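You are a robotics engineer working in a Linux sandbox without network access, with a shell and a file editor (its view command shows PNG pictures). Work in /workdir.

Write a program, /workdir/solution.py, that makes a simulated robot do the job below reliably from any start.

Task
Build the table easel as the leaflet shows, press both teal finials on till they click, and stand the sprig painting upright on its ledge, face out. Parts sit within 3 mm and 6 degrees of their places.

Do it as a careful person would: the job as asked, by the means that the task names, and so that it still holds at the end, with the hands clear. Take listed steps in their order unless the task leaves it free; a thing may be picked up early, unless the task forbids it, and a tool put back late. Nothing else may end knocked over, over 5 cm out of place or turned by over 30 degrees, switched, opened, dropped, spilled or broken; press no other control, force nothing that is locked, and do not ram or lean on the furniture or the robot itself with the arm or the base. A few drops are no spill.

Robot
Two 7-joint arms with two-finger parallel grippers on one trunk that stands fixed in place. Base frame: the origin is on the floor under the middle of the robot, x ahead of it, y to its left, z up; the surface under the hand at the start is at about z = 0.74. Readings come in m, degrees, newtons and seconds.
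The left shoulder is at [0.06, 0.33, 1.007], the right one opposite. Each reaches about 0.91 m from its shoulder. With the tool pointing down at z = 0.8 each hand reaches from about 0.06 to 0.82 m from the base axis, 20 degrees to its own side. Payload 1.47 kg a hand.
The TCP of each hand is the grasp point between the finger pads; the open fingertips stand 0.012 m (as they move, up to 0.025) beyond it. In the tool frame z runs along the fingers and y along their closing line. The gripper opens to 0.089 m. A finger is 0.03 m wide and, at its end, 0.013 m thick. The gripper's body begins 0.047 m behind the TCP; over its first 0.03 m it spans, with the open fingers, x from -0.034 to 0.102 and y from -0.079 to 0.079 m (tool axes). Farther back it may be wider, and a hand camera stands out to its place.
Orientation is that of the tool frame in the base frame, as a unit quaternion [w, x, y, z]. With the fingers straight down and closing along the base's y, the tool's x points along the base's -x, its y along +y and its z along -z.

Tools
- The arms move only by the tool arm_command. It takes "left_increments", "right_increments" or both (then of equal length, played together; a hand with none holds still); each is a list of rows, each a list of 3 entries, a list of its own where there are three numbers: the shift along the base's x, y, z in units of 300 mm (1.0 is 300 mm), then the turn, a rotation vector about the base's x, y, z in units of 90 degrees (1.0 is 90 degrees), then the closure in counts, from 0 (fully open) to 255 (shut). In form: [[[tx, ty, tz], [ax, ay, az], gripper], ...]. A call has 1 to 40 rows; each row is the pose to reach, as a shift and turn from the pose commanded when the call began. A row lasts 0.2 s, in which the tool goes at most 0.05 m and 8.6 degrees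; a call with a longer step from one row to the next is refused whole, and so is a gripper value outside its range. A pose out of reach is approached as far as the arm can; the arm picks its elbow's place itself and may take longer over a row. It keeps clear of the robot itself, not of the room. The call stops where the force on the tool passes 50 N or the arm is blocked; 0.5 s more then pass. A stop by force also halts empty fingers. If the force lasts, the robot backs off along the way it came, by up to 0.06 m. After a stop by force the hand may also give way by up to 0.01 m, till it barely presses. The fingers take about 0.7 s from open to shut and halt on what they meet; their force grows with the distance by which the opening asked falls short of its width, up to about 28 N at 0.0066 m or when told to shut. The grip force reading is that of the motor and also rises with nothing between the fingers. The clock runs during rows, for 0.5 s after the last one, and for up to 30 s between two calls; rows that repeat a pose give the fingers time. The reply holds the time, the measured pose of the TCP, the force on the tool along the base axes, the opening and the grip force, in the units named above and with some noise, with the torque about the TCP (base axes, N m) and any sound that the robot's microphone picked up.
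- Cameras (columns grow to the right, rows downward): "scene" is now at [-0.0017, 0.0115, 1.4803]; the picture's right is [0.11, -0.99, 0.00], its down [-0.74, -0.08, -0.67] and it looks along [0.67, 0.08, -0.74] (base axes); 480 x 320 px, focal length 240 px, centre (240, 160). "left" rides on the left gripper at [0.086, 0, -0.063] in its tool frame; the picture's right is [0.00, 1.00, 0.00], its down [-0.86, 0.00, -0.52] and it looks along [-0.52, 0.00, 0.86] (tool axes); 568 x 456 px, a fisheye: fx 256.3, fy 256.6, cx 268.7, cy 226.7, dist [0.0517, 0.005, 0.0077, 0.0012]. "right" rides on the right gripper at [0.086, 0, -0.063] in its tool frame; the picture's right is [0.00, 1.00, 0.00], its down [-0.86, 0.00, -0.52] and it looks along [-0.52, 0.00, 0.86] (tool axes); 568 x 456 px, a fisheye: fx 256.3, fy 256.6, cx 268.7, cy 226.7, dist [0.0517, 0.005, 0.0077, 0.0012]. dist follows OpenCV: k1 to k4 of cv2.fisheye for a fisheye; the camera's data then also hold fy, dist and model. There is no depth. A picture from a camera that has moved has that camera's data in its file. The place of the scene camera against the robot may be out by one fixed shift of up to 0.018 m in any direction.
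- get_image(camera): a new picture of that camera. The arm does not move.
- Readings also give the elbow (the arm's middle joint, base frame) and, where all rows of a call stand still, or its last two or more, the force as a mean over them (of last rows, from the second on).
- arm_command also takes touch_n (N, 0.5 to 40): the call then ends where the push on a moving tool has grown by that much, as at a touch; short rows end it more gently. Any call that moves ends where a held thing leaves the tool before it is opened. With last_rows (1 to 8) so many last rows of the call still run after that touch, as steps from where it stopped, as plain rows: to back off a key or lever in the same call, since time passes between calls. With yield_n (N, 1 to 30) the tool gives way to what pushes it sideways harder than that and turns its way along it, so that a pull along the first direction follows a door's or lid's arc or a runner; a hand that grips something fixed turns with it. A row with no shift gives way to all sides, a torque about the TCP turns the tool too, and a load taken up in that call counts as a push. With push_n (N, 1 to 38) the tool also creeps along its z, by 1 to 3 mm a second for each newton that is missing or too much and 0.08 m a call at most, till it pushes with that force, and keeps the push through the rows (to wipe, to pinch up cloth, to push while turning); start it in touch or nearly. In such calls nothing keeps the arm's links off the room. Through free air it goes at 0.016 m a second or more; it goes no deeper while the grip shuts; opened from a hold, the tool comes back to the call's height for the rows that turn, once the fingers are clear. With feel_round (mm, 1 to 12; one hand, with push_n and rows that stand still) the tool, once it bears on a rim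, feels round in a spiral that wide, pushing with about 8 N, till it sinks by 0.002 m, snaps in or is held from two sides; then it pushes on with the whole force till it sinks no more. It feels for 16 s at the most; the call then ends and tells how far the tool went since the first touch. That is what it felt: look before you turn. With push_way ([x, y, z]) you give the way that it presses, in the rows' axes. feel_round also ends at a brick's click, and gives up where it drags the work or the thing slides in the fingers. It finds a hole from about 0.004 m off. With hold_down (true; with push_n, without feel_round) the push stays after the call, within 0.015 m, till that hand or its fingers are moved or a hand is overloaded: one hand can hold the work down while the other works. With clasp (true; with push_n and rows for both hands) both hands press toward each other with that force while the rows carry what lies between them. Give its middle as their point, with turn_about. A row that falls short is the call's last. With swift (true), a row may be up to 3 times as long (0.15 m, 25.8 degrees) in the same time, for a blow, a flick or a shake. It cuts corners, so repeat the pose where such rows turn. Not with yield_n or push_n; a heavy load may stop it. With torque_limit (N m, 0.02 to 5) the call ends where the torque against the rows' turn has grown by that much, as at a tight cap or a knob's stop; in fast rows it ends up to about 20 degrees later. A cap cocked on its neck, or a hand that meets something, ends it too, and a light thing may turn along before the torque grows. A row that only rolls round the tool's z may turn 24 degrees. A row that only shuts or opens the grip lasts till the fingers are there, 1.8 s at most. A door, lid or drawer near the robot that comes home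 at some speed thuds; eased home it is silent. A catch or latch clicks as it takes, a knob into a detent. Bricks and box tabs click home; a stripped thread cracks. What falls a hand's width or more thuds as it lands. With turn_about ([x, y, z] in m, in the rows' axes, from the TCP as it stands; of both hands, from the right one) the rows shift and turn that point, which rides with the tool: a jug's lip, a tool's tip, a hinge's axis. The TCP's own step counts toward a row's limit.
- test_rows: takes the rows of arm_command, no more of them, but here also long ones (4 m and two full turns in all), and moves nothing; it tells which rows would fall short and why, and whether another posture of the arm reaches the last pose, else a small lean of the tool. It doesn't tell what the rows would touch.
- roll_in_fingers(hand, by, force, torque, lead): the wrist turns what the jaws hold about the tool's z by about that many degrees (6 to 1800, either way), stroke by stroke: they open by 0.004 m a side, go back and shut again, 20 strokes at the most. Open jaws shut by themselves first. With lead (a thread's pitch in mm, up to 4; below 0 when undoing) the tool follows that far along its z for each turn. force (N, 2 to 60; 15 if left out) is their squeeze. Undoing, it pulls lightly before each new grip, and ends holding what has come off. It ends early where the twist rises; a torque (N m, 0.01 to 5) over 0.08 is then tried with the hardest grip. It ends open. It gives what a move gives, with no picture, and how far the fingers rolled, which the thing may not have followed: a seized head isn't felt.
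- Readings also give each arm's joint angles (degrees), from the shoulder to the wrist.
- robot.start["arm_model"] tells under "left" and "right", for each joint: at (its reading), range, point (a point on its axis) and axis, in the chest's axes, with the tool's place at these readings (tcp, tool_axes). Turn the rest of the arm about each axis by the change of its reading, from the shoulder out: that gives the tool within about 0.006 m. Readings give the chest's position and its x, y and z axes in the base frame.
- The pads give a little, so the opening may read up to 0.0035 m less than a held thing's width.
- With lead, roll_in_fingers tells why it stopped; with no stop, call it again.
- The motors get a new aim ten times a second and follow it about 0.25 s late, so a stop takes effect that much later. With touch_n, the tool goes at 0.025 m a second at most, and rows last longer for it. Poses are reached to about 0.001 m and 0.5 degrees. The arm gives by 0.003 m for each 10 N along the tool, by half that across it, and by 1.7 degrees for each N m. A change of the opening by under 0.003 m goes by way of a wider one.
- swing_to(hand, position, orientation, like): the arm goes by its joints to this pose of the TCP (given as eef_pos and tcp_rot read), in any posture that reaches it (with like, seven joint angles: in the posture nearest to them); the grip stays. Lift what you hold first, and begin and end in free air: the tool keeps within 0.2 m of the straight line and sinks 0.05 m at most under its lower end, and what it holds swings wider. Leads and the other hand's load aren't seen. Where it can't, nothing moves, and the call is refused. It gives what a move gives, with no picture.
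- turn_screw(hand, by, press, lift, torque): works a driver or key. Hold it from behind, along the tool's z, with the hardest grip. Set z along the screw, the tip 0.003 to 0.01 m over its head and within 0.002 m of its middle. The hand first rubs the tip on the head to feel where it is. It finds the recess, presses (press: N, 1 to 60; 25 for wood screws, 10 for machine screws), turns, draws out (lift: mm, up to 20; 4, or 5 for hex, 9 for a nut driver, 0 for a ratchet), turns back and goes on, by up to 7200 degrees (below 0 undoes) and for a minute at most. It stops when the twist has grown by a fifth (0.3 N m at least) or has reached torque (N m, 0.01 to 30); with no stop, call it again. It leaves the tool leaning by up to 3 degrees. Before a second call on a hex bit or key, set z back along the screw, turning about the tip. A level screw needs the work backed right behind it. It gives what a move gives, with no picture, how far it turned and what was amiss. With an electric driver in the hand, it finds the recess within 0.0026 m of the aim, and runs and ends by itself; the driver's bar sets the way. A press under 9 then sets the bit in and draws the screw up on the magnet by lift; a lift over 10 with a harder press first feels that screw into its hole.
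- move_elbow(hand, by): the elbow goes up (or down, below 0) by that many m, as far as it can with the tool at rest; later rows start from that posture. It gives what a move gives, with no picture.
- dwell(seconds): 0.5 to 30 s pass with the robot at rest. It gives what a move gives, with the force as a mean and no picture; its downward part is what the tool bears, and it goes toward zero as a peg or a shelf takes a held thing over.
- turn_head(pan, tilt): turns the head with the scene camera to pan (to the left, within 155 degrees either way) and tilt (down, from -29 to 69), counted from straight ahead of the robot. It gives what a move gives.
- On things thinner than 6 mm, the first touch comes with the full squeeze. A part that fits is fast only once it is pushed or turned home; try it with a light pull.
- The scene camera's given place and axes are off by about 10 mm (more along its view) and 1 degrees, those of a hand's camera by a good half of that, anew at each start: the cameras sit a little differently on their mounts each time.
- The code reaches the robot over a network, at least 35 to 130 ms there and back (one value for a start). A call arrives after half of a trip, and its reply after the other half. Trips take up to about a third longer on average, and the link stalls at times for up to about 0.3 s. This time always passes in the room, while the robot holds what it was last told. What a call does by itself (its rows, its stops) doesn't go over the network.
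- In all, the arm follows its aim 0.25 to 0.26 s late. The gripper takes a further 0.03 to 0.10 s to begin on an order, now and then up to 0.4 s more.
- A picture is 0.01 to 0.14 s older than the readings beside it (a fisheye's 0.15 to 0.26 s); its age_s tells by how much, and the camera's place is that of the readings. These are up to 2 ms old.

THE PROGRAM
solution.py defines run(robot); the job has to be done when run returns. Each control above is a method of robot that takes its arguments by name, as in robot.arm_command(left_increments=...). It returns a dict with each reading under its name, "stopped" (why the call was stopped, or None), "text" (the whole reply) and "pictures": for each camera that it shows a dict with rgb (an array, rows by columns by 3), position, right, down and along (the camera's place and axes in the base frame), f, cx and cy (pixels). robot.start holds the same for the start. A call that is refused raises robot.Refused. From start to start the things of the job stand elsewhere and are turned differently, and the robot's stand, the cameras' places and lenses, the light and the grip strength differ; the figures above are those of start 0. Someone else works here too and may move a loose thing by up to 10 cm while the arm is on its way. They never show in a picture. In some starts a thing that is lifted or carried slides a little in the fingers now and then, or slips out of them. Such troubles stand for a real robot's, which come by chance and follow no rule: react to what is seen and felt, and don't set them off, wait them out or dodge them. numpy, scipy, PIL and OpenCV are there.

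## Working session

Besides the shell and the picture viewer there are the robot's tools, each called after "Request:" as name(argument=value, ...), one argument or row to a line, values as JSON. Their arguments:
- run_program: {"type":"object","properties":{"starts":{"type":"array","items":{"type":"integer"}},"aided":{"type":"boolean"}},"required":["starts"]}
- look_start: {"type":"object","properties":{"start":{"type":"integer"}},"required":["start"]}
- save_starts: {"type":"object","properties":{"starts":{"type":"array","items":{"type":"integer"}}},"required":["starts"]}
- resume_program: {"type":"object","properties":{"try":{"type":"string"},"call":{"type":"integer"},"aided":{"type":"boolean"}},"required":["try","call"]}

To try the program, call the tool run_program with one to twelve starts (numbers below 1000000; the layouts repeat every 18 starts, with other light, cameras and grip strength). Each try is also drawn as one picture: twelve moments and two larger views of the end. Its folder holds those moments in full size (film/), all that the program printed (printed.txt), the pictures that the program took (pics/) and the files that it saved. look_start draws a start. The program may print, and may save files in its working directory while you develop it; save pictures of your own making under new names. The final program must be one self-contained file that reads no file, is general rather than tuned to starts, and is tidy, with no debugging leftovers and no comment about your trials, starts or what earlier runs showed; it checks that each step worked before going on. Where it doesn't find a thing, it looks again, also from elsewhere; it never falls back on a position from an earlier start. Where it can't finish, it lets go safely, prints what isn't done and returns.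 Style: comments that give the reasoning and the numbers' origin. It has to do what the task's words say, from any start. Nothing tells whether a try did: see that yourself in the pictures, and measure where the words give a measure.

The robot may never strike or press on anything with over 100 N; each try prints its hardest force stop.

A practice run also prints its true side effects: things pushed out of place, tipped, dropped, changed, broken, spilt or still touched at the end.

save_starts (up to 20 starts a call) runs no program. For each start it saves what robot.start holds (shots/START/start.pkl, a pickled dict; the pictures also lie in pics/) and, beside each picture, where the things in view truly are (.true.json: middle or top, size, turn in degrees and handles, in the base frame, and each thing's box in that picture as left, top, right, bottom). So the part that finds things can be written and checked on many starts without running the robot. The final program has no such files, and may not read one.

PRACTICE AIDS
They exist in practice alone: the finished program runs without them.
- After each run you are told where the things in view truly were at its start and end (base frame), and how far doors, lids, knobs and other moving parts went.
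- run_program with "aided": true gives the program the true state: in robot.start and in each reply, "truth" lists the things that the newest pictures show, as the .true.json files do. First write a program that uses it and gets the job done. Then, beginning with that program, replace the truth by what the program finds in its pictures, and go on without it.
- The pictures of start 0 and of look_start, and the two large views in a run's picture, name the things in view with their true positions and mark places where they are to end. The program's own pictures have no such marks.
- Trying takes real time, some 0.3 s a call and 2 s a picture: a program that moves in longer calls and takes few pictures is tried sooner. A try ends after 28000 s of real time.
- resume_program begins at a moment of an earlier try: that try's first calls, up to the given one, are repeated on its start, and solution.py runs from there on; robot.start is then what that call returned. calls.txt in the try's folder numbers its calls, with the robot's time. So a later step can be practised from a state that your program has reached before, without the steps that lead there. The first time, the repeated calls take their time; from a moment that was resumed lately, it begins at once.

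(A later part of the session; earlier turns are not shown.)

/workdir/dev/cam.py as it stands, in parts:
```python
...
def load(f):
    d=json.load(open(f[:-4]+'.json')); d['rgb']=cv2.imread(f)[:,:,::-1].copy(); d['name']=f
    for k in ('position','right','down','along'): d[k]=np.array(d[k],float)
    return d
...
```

View /workdir/pics/a.png

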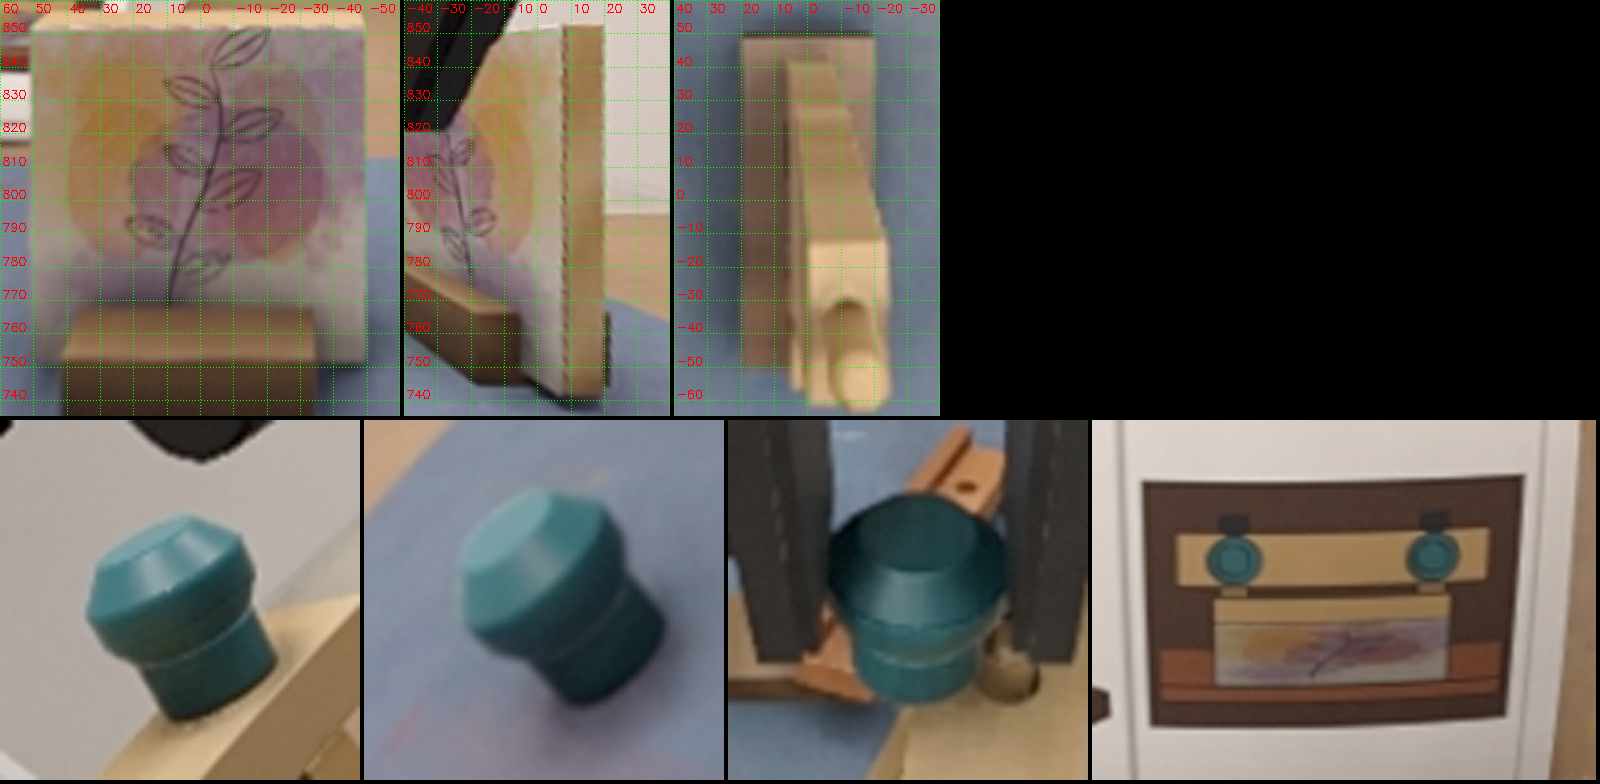

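```bash
mkdir -p /workdir/src; cd /workdir
cat > src/a_geom.py <<'EOF'
"""Build the table easel of the leaflet and stand the painting on it.

The hand cameras first calibrate their own mounts and map the table. Each part is then found by
fitting its edges to pictures, picked, measured again in the fingers, aligned with its slot or pegs
and lowered by touch. After every move the program looks at what is really there and does the first
step of the leaflet that is still open, so a part that was moved, slid or fell is simply taken anew.

Lengths are in metres and angles in degrees unless a name or comment says otherwise. A pose is a
4 x 4 matrix. The sizes of the kit and of the gripper were measured in calibrated hand pictures.
"""
import functools
import itertools

import cv2
import numpy as np
from scipy.optimize import least_squares
from scipy.spatial import ConvexHull
from scipy.spatial.transform import Rotation

MM = 0.001
X, Y, Z = np.eye(3)


class Trouble(Exception):
    """A step did not go as planned; the job looks again and retries."""


# ---------------------------------------------------------------- poses

def pose(rotation=np.eye(3), position=(0, 0, 0)):
    T = np.eye(4)
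    T[:3, :3], T[:3, 3] = rotation, position
    return T


def shift(*offset):
    return pose(position=np.ravel(offset))


def turn(axis, degrees):
    return pose(Rotation.from_rotvec(np.asarray(axis) * degrees, degrees=True).as_matrix())


def inverse(T):
    return pose(T[:3, :3].T, -T[:3, :3].T @ T[:3, 3])


def apply(T, points):
    return np.asarray(points) @ T[:3, :3].T + T[:3, 3]


def unit(v):
    return v / (np.linalg.norm(v, axis=-1, keepdims=True) + 1e-12)


def rotation_between(A, B):
    """Rotation vector (degrees, base axes) that turns pose A into pose B."""
    return Rotation.from_matrix(B[:3, :3] @ A[:3, :3].T).as_rotvec(degrees=True)


def angle_between(A, B):
    return np.linalg.norm(rotation_between(A, B))


def distance(A, B):
    return np.linalg.norm(A[:3, 3] - B[:3, 3])


def heading(T):
    return np.degrees(np.arctan2(T[1, 0], T[0, 0]))


def tilt(T):
    """Angle between a pose's z axis and the vertical."""
    return np.degrees(np.arccos(np.clip(T[2, 2], -1, 1)))


def level(position, yaw):
    return shift(position) @ turn(Z, yaw)


def between(A, B, step, degrees):
    """Poses from A (left out) to B, none farther than step and degrees from the one before."""
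    offset, rotation = B[:3, 3] - A[:3, 3], rotation_between(A, B)
    count = int(np.ceil(max(np.linalg.norm(offset) / step, np.linalg.norm(rotation) / degrees, 1e-9)))
    return [pose(turn(rotation, s)[:3, :3] @ A[:3, :3], A[:3, 3] + s * offset)
            for s in np.arange(1, count + 1) / count]


def along(poses, step, degrees):
    return [T for A, B in zip(poses, poses[1:]) for T in between(A, B, step, degrees)]


# ---------------------------------------------------------------- shapes

class Solid:
    """A convex body: its corners and its face planes (outward normal, offset)."""

    def __init__(self, corners, planes=None):
        self.corners = np.asarray(corners, float)
        if planes is None:
            planes = np.unique(ConvexHull(self.corners).equations.round(7), axis=0)
        self.planes = planes
        self.low, self.high = self.corners.min(0), self.corners.max(0)

    def moved(self, T):
        normals = self.planes[:, :3] @ T[:3, :3].T
        return Solid(apply(T, self.corners), np.c_[normals, self.planes[:, 3] - normals @ T[:3, 3]])

    def gap(self, points):
        """How far points are outside (a lower bound near corners); below 0 inside."""
        return (points @ self.planes[:, :3].T + self.planes[:, 3]).max(-1)

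    def hides(self, points, eye, grow):
        """Which lines of sight from the points to the eye pass through the body, grown by grow."""
        start = points @ self.planes[:, :3].T + self.planes[:, 3] - grow
        fall = start - (self.planes[:, :3] @ eye + self.planes[:, 3] - grow)
        crossing = start / np.where(np.abs(fall) < 1e-9, 1e-9, fall)
        enter = np.where(fall > -1e-9, crossing, 0).max(1)
        leave = np.where(fall > -1e-9, 1, crossing).min(1)
        return np.maximum(enter, 0) < np.minimum(leave, 1)

    def skin(self, spacing):
        """Points all over the surface, about spacing apart."""
        points = []
        for a, b, c in self.corners[ConvexHull(self.corners).simplices]:
            n = int(max(np.linalg.norm([a - b, b - c, c - a], axis=1)) / spacing) + 1
            i, j = np.tril_indices(n + 1)
            points.append(a + np.outer(i / n, b - a) + np.outer(j / n, c - b))
        points = np.vstack([self.corners] + points)
        keep = np.unique(np.round(points / spacing), axis=0, return_index=True)[1]
        return np.vstack([self.corners, points[keep]])


def box(xs, ys, zs):
    """A block between the given limits, in mm."""
    return Solid(np.array(list(itertools.product(xs, ys, zs))) * MM)


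def prism(profile, ys):
    """A convex profile of (x, z) points drawn out along y, in mm."""
    return Solid(np.array([(x, y, z) for x, z in profile for y in ys]) * MM)


def ring(x, y, z, radius, count=16):
    angles = np.arange(count) * 2 * np.pi / count
    return np.c_[x + radius * np.cos(angles), y + radius * np.sin(angles), np.full(count, z)] * MM


def rectangle(xs, ys, z):
    return np.array([(xs[0], ys[0], z), (xs[1], ys[0], z), (xs[1], ys[1], z), (xs[0], ys[1], z)]) * MM


def loop(corners):
    return list(zip(corners, np.roll(corners, -1, axis=0)))


def prism_edges(profile, half):
    faces = [np.array([(x, y, z) for x, z in profile]) * MM for y in (-half, half)]
    return loop(faces[0]) + loop(faces[1]) + list(zip(*faces))


class Shape:
    """A rigid part: convex solids, its sharp edges, and round pieces whose outline depends on the view."""

    def __init__(self, name, solids, edges, rounds=()):
        self.name, self.rounds = name, [Solid(np.vstack(rings)) for rings in rounds]
        self.solids = solids + self.rounds
        self.corners = np.vstack([s.corners for s in self.solids])
        self.middle = (self.corners.min(0) + self.corners.max(0)) / 2
        samples = []
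        for a, b in edges:
            count = max(1, round(np.linalg.norm(b - a) / (3 * MM)))
            samples += [(a + (b - a) * (i + 0.5) / count, unit(b - a)) for i in range(count)]
        self.points, self.tangents = np.reshape(samples, (-1, 2, 3)).transpose(1, 0, 2)

    @functools.cached_property
    def skin(self):
        return np.vstack([s.skin(6 * MM) for s in self.solids])

    def at(self, T):
        return [s.moved(T) for s in self.solids]

    def outline(self, eye):
        """Points and tangents of the edges that an eye (in the part's frame) can see."""
        points, tangents = [self.points], [self.tangents]
        for piece in self.rounds:
            sight = unit(piece.corners.mean(0) - eye)
            across = np.linalg.svd(sight[None])[2][1:]
            rays = piece.corners - eye
            flat = (rays @ across.T) / (rays @ sight)[:, None]
            for a, b in loop(piece.corners[ConvexHull(flat).vertices]):
                count = max(1, round(np.linalg.norm(b - a) / (2.5 * MM)))
                points.append(a + np.outer((np.arange(count) + 0.5) / count, b - a))
                tangents.append(np.tile(unit(b - a), (count, 1)))
        points, tangents = np.vstack(points), np.vstack(tangents)
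        seen = ~np.any([s.hides(points, eye, -0.15 * MM) for s in self.solids], axis=0)
        return points[seen], tangents[seen]


# The kit, in mm. Each part's frame is level when the part is in its place, with x away from the
# viewer of the finished easel and the origin on the face that it rests on (the base: its top).
SPAN = 42                  # slots, pegs and holes are this far to either side of the middle
TOE_PEG = (-28.5, 0, 22)   # foot of a side's short peg, on which the ledge sits
TOP_PEG = (24, 0, 150)     # foot of its long peg, which passes through the rail into a finial
RAIL_THICK = 12
LEDGE_FLOOR, LEDGE_LIP = 10, -10.5    # top of the ledge's floor; inner face of its lip


def make_kit():
    def holes(z):
        return loop(ring(0, SPAN, z, 4.6)) + loop(ring(0, -SPAN, z, 4.6))

    def block(xs, half, zs):
        return prism_edges([(xs[0], zs[0]), (xs[1], zs[0]), (xs[1], zs[1]), (xs[0], zs[1])], half)

    def peg(foot, height):
        x, y, z = foot
        return [ring(x, y, z, 4), ring(x, y, z + height - 2.5, 4), ring(x, y, z + height, 2)]

    slots = [e for y in (-SPAN, SPAN) for e in loop(rectangle((-24.6, 24.6), (y - 6.6, y + 6.6), 0))]
    base = Shape("base", [box((-60, 60), (-80, 80), (-18, 0))], block((-60, 60), 80, (-18, 0)) + slots)

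    plate = [(45.5, 22), (36, 150), (12, 150), (-17.5, 38), (-17.5, 22)]
    profile = plate + [(-45.5, 22), (-45.5, 0), (-24, 0), (-24, -12), (24, -12), (24, 0), (45.5, 0)]
    side = Shape("side", [prism(plate, (-6, 6)), box((-45.5, 45.5), (-6, 6), (0, 22)),
                          box((-24, 24), (-6, 6), (-12, 0))],
                 prism_edges(profile, 6), [peg(TOE_PEG, 8), peg(TOP_PEG, 20)])

    profile = [(-16.5, 0), (10.5, 0), (10.5, LEDGE_FLOOR), (LEDGE_LIP, LEDGE_FLOOR), (LEDGE_LIP, 21), (-16.5, 21)]
    ledge = Shape("ledge", [box((-16.5, 10.5), (-75, 75), (0, LEDGE_FLOOR)),
                            box((-16.5, LEDGE_LIP), (-75, 75), (0, 21))],
                  prism_edges(profile, 75) + holes(0) + holes(LEDGE_FLOOR))

    rail = Shape("rail", [box((-12, 12), (-66, 66), (0, RAIL_THICK))],
                 block((-12, 12), 66, (0, RAIL_THICK)) + holes(0) + holes(RAIL_THICK))

    rings = [ring(0, 0, z, r, 24) for z, r in ((0, 8.5), (10, 8.5), (14, 11.5), (18, 11.5), (23, 7.5))]
    finial = Shape("finial", [], [], [rings[:2], rings[1:]])

    painting = Shape("painting", [box((-6, 6), (-51, 51), (0, 102))], block((-6, 6), 51, (0, 102)))

    # The board: origin in the middle of its top. Its blocks hold the sides and the painting upright.
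    solids, edges = [box((-160, 160), (-390, 390), (-6, 0))], loop(rectangle((-160, 160), (-390, 390), 0))
    for y in (-190, 190):
        solids.append(box((-110, -10), (y - 20, y + 20), (0, 16)))
        edges += loop(rectangle((-110, -10), (y - 20, y + 20), 16))
    solids += [box(xs, (-315, -245), (0, 22)) for xs in ((58, 68), (82, 92))]
    return base, side, ledge, rail, finial, painting, Shape("board", solids, edges)


BASE, SIDE, LEDGE, RAIL, FINIAL, PAINTING, BOARD = make_kit()
SIDE_BLOCKS = [shift(-60 * MM, y * MM, 16 * MM) for y in (190, -190)]   # a side in its block, on the board
PAINTING_BLOCK = shift(75 * MM, -280 * MM, 4 * MM)


# ---------------------------------------------------------------- the gripper's shape

FULL_OPENING = 0.0888


def tip_reach(opening):
    """How far the fingertips stand beyond the TCP: they swing on links (measured by touching the board)."""
    return np.interp(opening, [0, 0.012, 0.027, 0.04, 0.06, FULL_OPENING],
                     [0.0245, 0.0252, 0.0252, 0.0239, 0.0211, 0.0125])


@functools.lru_cache(maxsize=None)
def hand_shape(opening_mm):
    """The gripper in the tool frame; the first two solids are the pads."""
    tip, gap = tip_reach(opening_mm * MM) / MM, opening_mm / 2

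    def finger(sign, outline):
        return Solid(np.array([(x, sign * (gap + out), tip - back) for out, back in outline for x in (-15, 15)]) * MM)

    def section(z, thick, wide, corner):
        return [(sx * x, sy * y, z) for sx in (-1, 1) for sy in (-1, 1)
                for x, y in ((thick, wide - corner), (thick - corner, wide))]

    solids = [finger(sign, [(0, 0), (13, 0), (13, 37), (0, 37)]) for sign in (-1, 1)]
    solids += [finger(sign, [(0, 35), (13, 35), (32, 53), (32, 66), (0, 72)]) for sign in (-1, 1)]
    solids += [Solid(np.array(section(-45, 28, 54, 6) + section(-100, 33, 52, 12)
                              + section(-155, 38, 43, 20)) * MM),
               Solid(np.vstack([ring(0, 0, -150, 40), ring(0, 0, -200, 42)])),   # flange
               box((-10, 10), (-56, 56), (-174, -152)),                          # its plug
               box((-9, 9), (-82, 82), (-88, -43)),                              # outer links
               box((-61, -30), (-18, 18), (-122, -80)),                          # box on the back
               box((64, 114), (-18, 18), (-104, -54)),                           # camera
               prism([(30, -132), (30, -112), (85, -80), (85, -100)], (-9, 9))]  # its stalk
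    return Shape("hand", solids, [])


def hand_at(opening):
    return hand_shape(round(opening / MM))


def clearance(points, solids, enough=0.03):
    """The least gap between points and solids, or enough where it is more."""
    low, high, least = points.min(0) - enough, points.max(0) + enough, enough
    for solid in solids:
        if (solid.low < high).all() and (solid.high > low).all():
            near = points[((points > solid.low - enough) & (points < solid.high + enough)).all(1)]
            if len(near):
                least = min(least, solid.gap(near).min())
    return least


EOF
cat > src/c_arm.py <<'EOF'
# ---------------------------------------------------------------- arms

FINGERS_DOWN = pose(np.diag([1.0, -1.0, -1.0]))   # camera on the far side: the wrist's last joint is mid-range


class Chain:
    """An arm's kinematics from the model in robot.start; angles in radians."""

    def __init__(self, model, chest):
        self.zero = np.radians(model["at"])
        self.low, self.high = np.radians(model["range"]).T
        self.points, self.axes = apply(chest, model["point"]), unit(np.array(model["axis"])) @ chest[:3, :3].T
        self.tool = chest @ pose(Rotation.from_matrix(np.transpose(model["tool_axes"])).as_matrix(), model["tcp"])
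        self.skews = [np.cross(np.eye(3), axis) for axis in self.axes]
        self.shoulder = self.points[0]
        # The robot swings its elbow wide to dodge a joint's end; keeping this far from the ends avoids that.
        self.margin = np.radians([10, 10, 10, 10, 10, 10, 22])
        self.margin_low = np.radians([10, 10, 10, 32, 10, 10, 22])   # the elbow is never quite stretched

    def forward(self, q):
        """The tool's pose, and a point on and the direction of each joint's axis."""
        R, t, points, axes = np.eye(3), np.zeros(3), np.empty((7, 3)), np.empty((7, 3))
        for i, (angle, skew) in enumerate(zip(q - self.zero, self.skews)):
            points[i], axes[i] = R @ self.points[i] + t, R @ self.axes[i]
            R = R @ (np.eye(3) + np.sin(angle) * skew + (1 - np.cos(angle)) * skew @ skew)
            t = points[i] - R @ self.points[i]
        return pose(R, t) @ self.tool, points, axes

    def solve(self, T, q, rounds=12):
        """Joint angles near q for the pose T, with the elbow kept up; None if there are none."""
        weight = np.array([1, 1, 1, 0.3, 0.3, 0.3])
        for count in range(rounds):
            tool, points, axes = self.forward(q)
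            error = np.r_[T[:3, 3] - tool[:3, 3], np.radians(rotation_between(tool, T))] * weight
            if count and np.linalg.norm(error) < 0.001:
                return q
            jacobian = np.vstack([np.cross(axes, tool[:3, 3] - points).T, axes.T]) * weight[:, None]
            back = jacobian.T @ np.linalg.inv(jacobian @ jacobian.T + 1e-4 * np.eye(6))
            change = back @ error
            if count < rounds / 2:
                change -= (np.eye(7) - back @ jacobian)[:, 2] * 0.3 * q[2]
            q = np.clip(q + change * min(1, 0.4 / (np.abs(change).max() + 1e-9)),
                        self.low + self.margin_low, self.high - self.margin)
        return None

    def natural(self, T):
        """The plain elbow-up posture for a pose, or None."""
        offset = T[:3, 3] - self.shoulder
        swing = np.arctan2(offset[1], offset[0]) * np.sign(self.axes[0, 2])
        roll = np.radians(heading(T)) - np.arctan2(offset[1], offset[0])
        return self.solve(T, np.array([swing, 0.1, 0, 1.8, 0, 1.3, -np.arctan2(np.sin(roll), np.cos(roll))]), 40)

    def wrist(self, q):
        """Centres of balls of 55 mm radius that cover the wrist and the forearm."""
        _, points, axes = self.forward(q)
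        over_flange = points[6] + axes[6] * ((points[5] - points[6]) @ axes[6])
        return np.vstack([np.linspace(over_flange, points[5], 3), np.linspace(points[5], points[3], 6)[1:]])


class Arm:
    """One arm: its readings, the pose it was last told, and its basic moves."""

    def __init__(self, robot, readings, name):
        self.robot, self.readings, self.name = robot, readings, name
        self.sign = 1 if name == "left" else -1
        chest = pose(np.transpose(readings["chest axes"]), readings["chest position"])
        self.chain = Chain(robot.start["arm_model"][name], chest)
        self.aim, self.closure = self.tool, 0
        self.mount = np.zeros(6)   # shift and turn of the camera from its stated place, in its own axes
        self.heard = ""
        self.rest = level((0.33, 0.52 * self.sign, 1.1), 30 * self.sign) @ FINGERS_DOWN

    def reading(self, key):
        return np.array(self.readings[f"{self.name}_{key}"], float)

    @property
    def tool(self):
        return pose(Rotation.from_quat(np.roll(self.reading("tcp_rot"), -1)).as_matrix(), self.reading("eef_pos"))

    @property
    def opening(self):
        return float(self.reading("width"))

    @property
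    def joints(self):
        return np.radians(self.reading("joint angles"))

    def note(self, reply):
        self.readings.update(reply)
        self.heard += " ".join(line for line in reply["text"].splitlines() if line.startswith("heard"))
        return reply

    def play(self, poses, **options):
        """Go through poses, one a row. Returns why the arm stopped early, or None."""
        for first in range(0, len(poses), 40):
            part = poses[first:first + 40]
            rows = [[((T[:3, 3] - self.aim[:3, 3]) / 0.3).tolist(), (rotation_between(self.aim, T) / 90).tolist(),
                     self.closure] for T in part]
            reply = self.note(self.robot.arm_command(**{self.name + "_increments": rows}, **options))
            why = reply["stopped"] or ("out of reach" if "out of reach" in reply["text"] else None)
            if not why:
                self.aim = part[-1]
                continue
            self.aim = self.tool
            if "row's line" in reply["text"]:   # after a touch the aim stays on the way, beside the tool
                way = along([part[0]] + part, 0.2 * MM, 0.5)
                self.aim = min(way, key=lambda T: distance(T, self.aim))
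            return why
        return None

    def move(self, *poses, step=0.04, **options):
        """Go straight from pose to pose; the last row is repeated so that the arm is at rest afterwards."""
        rows = along([self.aim, *poses], step, min(7.5, step * 250))
        return self.play(rows + rows[-1:], **options)

    def travel(self, *poses, step=0.04):
        why = self.move(*poses, step=step)
        if why:
            raise Trouble(f"the {self.name} arm stopped: {why}")

    def feel(self, target, force, step=2 * MM):
        """Creep to a pose; True if something was touched on the way."""
        why = self.move(target, step=step, touch_n=force)
        if why and "as much as was asked" not in why:
            raise Trouble(f"the {self.name} arm stopped: {why}")
        return bool(why)

    def settle(self, target, within=0.4 * MM, point=(0, 0, 0)):
        """Bring a point of the tool closely to its place: the joints stick by about 1 mm, the readings show it."""
        for _ in range(6):
            error = apply(target, point) - apply(self.tool, point)
            twist = rotation_between(self.tool, target)
            if np.linalg.norm(error * (1, 1, 0.4)) < within and np.linalg.norm(twist) < 0.35:
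                return
            aim = pose(turn(twist, 0.7 * (np.linalg.norm(twist) > 0.25))[:3, :3] @ self.aim[:3, :3])
            aim[:3, 3] = apply(self.aim, point) + 0.7 * error - apply(aim, point)
            self.travel(aim, step=0.01)

    def grip(self, opening):
        self.closure = int(np.clip(round(255 * (1 - opening / FULL_OPENING)), 0, 255))
        self.play([self.aim] * 3)

    def swing(self, T):
        """Take the plain posture at a pose in free air."""
        q = self.chain.natural(T)
        self.note(self.robot.swing_to(hand=self.name, position=T[:3, 3].tolist(), like=np.degrees(q).tolist(),
                                      orientation=np.roll(Rotation.from_matrix(T[:3, :3]).as_quat(), 1).tolist()))
        self.aim = T if distance(T, self.tool) < 0.003 else self.tool

    def look(self):
        picture = self.note(self.robot.get_image(camera=self.name))["pictures"][self.name]
        return View(picture, self.mount, self.tool, self.opening)


EOF
cat > src/b_view.py <<'EOF'
# ---------------------------------------------------------------- pictures

class View:
    """A picture with its camera; a hand's picture also knows where the gripper hides the room."""

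    def __init__(self, picture, mount=np.zeros(6), tool=None, opening=FULL_OPENING):
        self.rgb = np.asarray(picture["rgb"], np.float32)
        self.focal = np.array([picture["f"], picture.get("fy", picture["f"])])
        self.centre, self.dist = np.array([picture["cx"], picture["cy"]]), picture.get("dist")
        axes = np.transpose([picture["right"], picture["down"], picture["along"]])
        self.stated = pose(Rotation.from_matrix(axes).as_matrix(), picture["position"])
        self.tool, self.opening = tool, opening
        self.remount(mount)

    def remount(self, mount):
        self.pose = self.stated @ pose(Rotation.from_rotvec(mount[3:]).as_matrix(), mount[:3])
        self.eye = self.pose[:3, 3]

    def bend(self, angle):
        """The fisheye's image radius (in focal lengths) for an angle off its axis, as cv2.fisheye has it."""
        return angle * np.polyval([*self.dist[::-1], 1], angle * angle)

    def project(self, points):
        local = (points - self.eye) @ self.pose[:3, :3]
        if self.dist is None:
            return local[..., :2] / np.maximum(local[..., 2:], 1e-3) * self.focal + self.centre
        radius = np.hypot(local[..., 0], local[..., 1]) + 1e-12
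        scale = self.bend(np.arctan2(radius, local[..., 2])) / radius
        return local[..., :2] * scale[..., None] * self.focal + self.centre

    def rays(self, pixels):
        flat = (pixels - self.centre) / self.focal
        depth = np.ones(flat.shape[:-1])
        if self.dist is not None:
            radius, angles = np.linalg.norm(flat, axis=-1) + 1e-9, np.linspace(0, 1.55, 400)
            depth = radius / np.tan(np.interp(radius, self.bend(angles), angles))
        return unit(np.concatenate([flat, depth[..., None]], -1)) @ self.pose[:3, :3].T

    def sample(self, image, pixels, method=cv2.INTER_LINEAR):
        """Values of an image at rows of pixels; 0 outside it."""
        pixels = np.asarray(pixels, np.float32)
        return cv2.remap(image, pixels[..., 0], pixels[..., 1], method)

    @functools.cached_property
    def open_view(self):
        """1 where the picture shows the room: inside the lens's circle (63 degrees) and beside the gripper."""
        mask = np.zeros(self.rgb.shape[:2], np.uint8)
        mask[3:-3, 3:-3] = 1
        if self.tool is not None:
            lens = np.zeros_like(mask)
            cv2.circle(lens, tuple(self.centre.astype(int).tolist()), int(self.bend(1.1) * self.focal[0]), 1, -1)
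            mask &= lens
            for solid in hand_at(self.opening).solids[:5] + hand_at(self.opening).solids[7:8]:
                for a, b, c in solid.corners[ConvexHull(solid.corners).simplices]:
                    rim = np.vstack([np.linspace(a, b, 6), np.linspace(b, c, 6), np.linspace(c, a, 6)])
                    cv2.fillPoly(mask, [self.project(apply(self.tool, rim)).round().astype(np.int32)], 0)
            mask = cv2.erode(mask, np.ones((5, 5), np.uint8))
        return mask

    def sees(self, points, solids=(), grow=1.0 * MM):
        """Which points are in the open part of the picture and not behind one of the solids."""
        if not len(points):
            return np.zeros(0, bool)
        seen = self.sample(self.open_view, self.project(points)[None], cv2.INTER_NEAREST)[0] > 0
        for solid in solids:
            seen[seen] = ~solid.hides(points[seen], self.eye, grow)
        return seen


EOF
cat > dev/z_collect.py <<'EOF'
def run(robot):
    import pickle
    readings=dict(robot.start)
    arms=[Arm(robot,readings,n) for n in ('left','right')]
    log=[]
    def keep(a,tag):
        r=robot.get_image(camera=a.name if a else 'scene'); readings.update(r)
        log.append(dict(tag=tag,cam=a.name if a else 'scene',pic=r['pictures'][a.name if a else 'scene'],tool=a.tool if a else None,opening=a.opening if a else None,truth=r.get('truth'),q=a.joints if a else None))
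    for a in arms:
        up=a.aim.copy(); up[2,3]=1.1; up[0,3]=min(up[0,3],0.4)
        roll=-np.degrees(a.joints[6])*np.sign(a.chain.forward(a.joints)[2][6][2])
        a.travel(up,up@turn(Z,-roll/2),up@turn(Z,-roll)); a.travel(a.rest); a.swing(a.rest); print(np.degrees(a.joints))
    readings.update(robot.turn_head(pan=4,tilt=52)); keep(None,'scene')
    base=[t for t in readings['truth'] if t['name']=='easel side']
    bx,by=np.mean([t['centre'] for t in base],0)[:2]+[0.06,0]
    for a in arms:
        s=a.sign
        def P(x,y,z,yaw,tx=0,ty=0): return level((bx+x,by+s*y,z),0)@turn(X,s*tx)@turn(Y,ty)@turn(Z,s*yaw)@FINGERS_DOWN
        for T in (P(-0.07,0.33,1.0,0),P(-0.07,0.24,1.0,80),P(-0.1,0.26,1.0,-80,15),P(-0.1,0.14,1.0,-140,0,-5),P(-0.08,0.04,1.0,-70,0,-20),P(-0.07,0.06,1.0,0,-20,0)):
            if a.chain.natural(T) is None: print('unreachable',T[:3,3]); continue
            a.travel(T); keep(a,'high'); print(np.degrees(a.joints).round(),np.degrees(a.chain.natural(T)).round())
        a.travel(P(-0.06,0,1.0,0))
        for T in (P(-0.06,0,0.86,0),P(-0.06,0,0.84,-90),P(-0.06,0,0.84,45,0,-20)):
            a.travel(T); keep(a,'low')
        a.travel(P(-0.06,0,1.02,0),a.rest)
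    pickle.dump(log,open('log.pkl','wb'))
EOF
cat src/a_geom.py src/b_view.py src/c_arm.py dev/z_collect.py > solution.py; python3 -c "
exec(open('solution.py').read())
import pickle
d=pickle.load(open('shots/8/start.pkl','rb'))
class R: start=d
for n in ('left','right'):
    a=Arm(R,d,n)
    print(a.chain.forward(a.joints)[0].round(3),a.tool.round(3),np.degrees(a.chain.natural(a.rest)).round())
    for yaw in (-140,-90,0,90,140):
        q=a.chain.natural(level((0.5,0.1,0.9),yaw)@FINGERS_DOWN); print(yaw,None if q is None else np.degrees(q).round())
    print(a.chain.wrist(a.joints).round(3))
print(len(hand_at(0.04).skin))
"
```

```text
[[-1.000e+00  1.000e-03 -1.000e-03  4.440e-01]
 [ 1.000e-03  1.000e+00  1.000e-03  3.010e-01]
 [ 1.000e-03  1.000e-03 -1.000e+00  1.024e+00]
 [ 0.000e+00  0.000e+00  0.000e+00  1.000e+00]] [[-1.     0.     0.     0.444]
 [ 0.     1.     0.     0.302]
 [ 0.     0.    -1.     1.024]
 [ 0.     0.     0.     1.   ]] [-35. -28.  -0. 122.  -0.  87.  -5.]
-140 None
-90 [ 23.   9.   5. 117.  -1.  53. -62.]
0 [ 30.   9.  -2. 117.   0.  53.  27.]
90 None
140 None
[[0.444 0.301 1.271]
 [0.408 0.314 1.271]
 [0.373 0.327 1.271]
 [0.305 0.346 1.274]
 [0.238 0.365 1.278]
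 [0.17  0.384 1.282]
 [0.103 0.404 1.285]
 [0.035 0.423 1.289]]
[[-1.000e+00  1.000e-03  0.000e+00  3.820e-01]
 [ 1.000e-03  1.000e+00 -1.000e-03 -8.700e-02]
 [-0.000e+00 -1.000e-03 -1.000e+00  1.058e+00]
 [ 0.000e+00  0.000e+00  0.000e+00  1.000e+00]] [[-1.     0.     0.     0.382]
 [ 0.     1.     0.    -0.087]
 [ 0.     0.    -1.     1.058]
 [ 0.     0.     0.     1.   ]] [-35. -28.  -0. 122.   0.  87.  -5.]
-140 None
-90 [ 44.  32.  -0.  85.   0.  64. 134.]
0 [44. 32. -0. 85.  0. 64. 44.]
90 [ 44.  32.  -0.  85.   0.  64. -46.]
140 [ 44.  32.  -0.  85.   0.  64. -96.]
[[ 0.382 -0.087  1.305]
 [ 0.352 -0.111  1.305]
 [ 0.323 -0.135  1.305]
 [ 0.268 -0.178  1.305]
 [ 0.212 -0.222  1.305]
 [ 0.157 -0.265  1.304]
 [ 0.102 -0.309  1.304]
 [ 0.047 -0.352  1.304]]
4496
```

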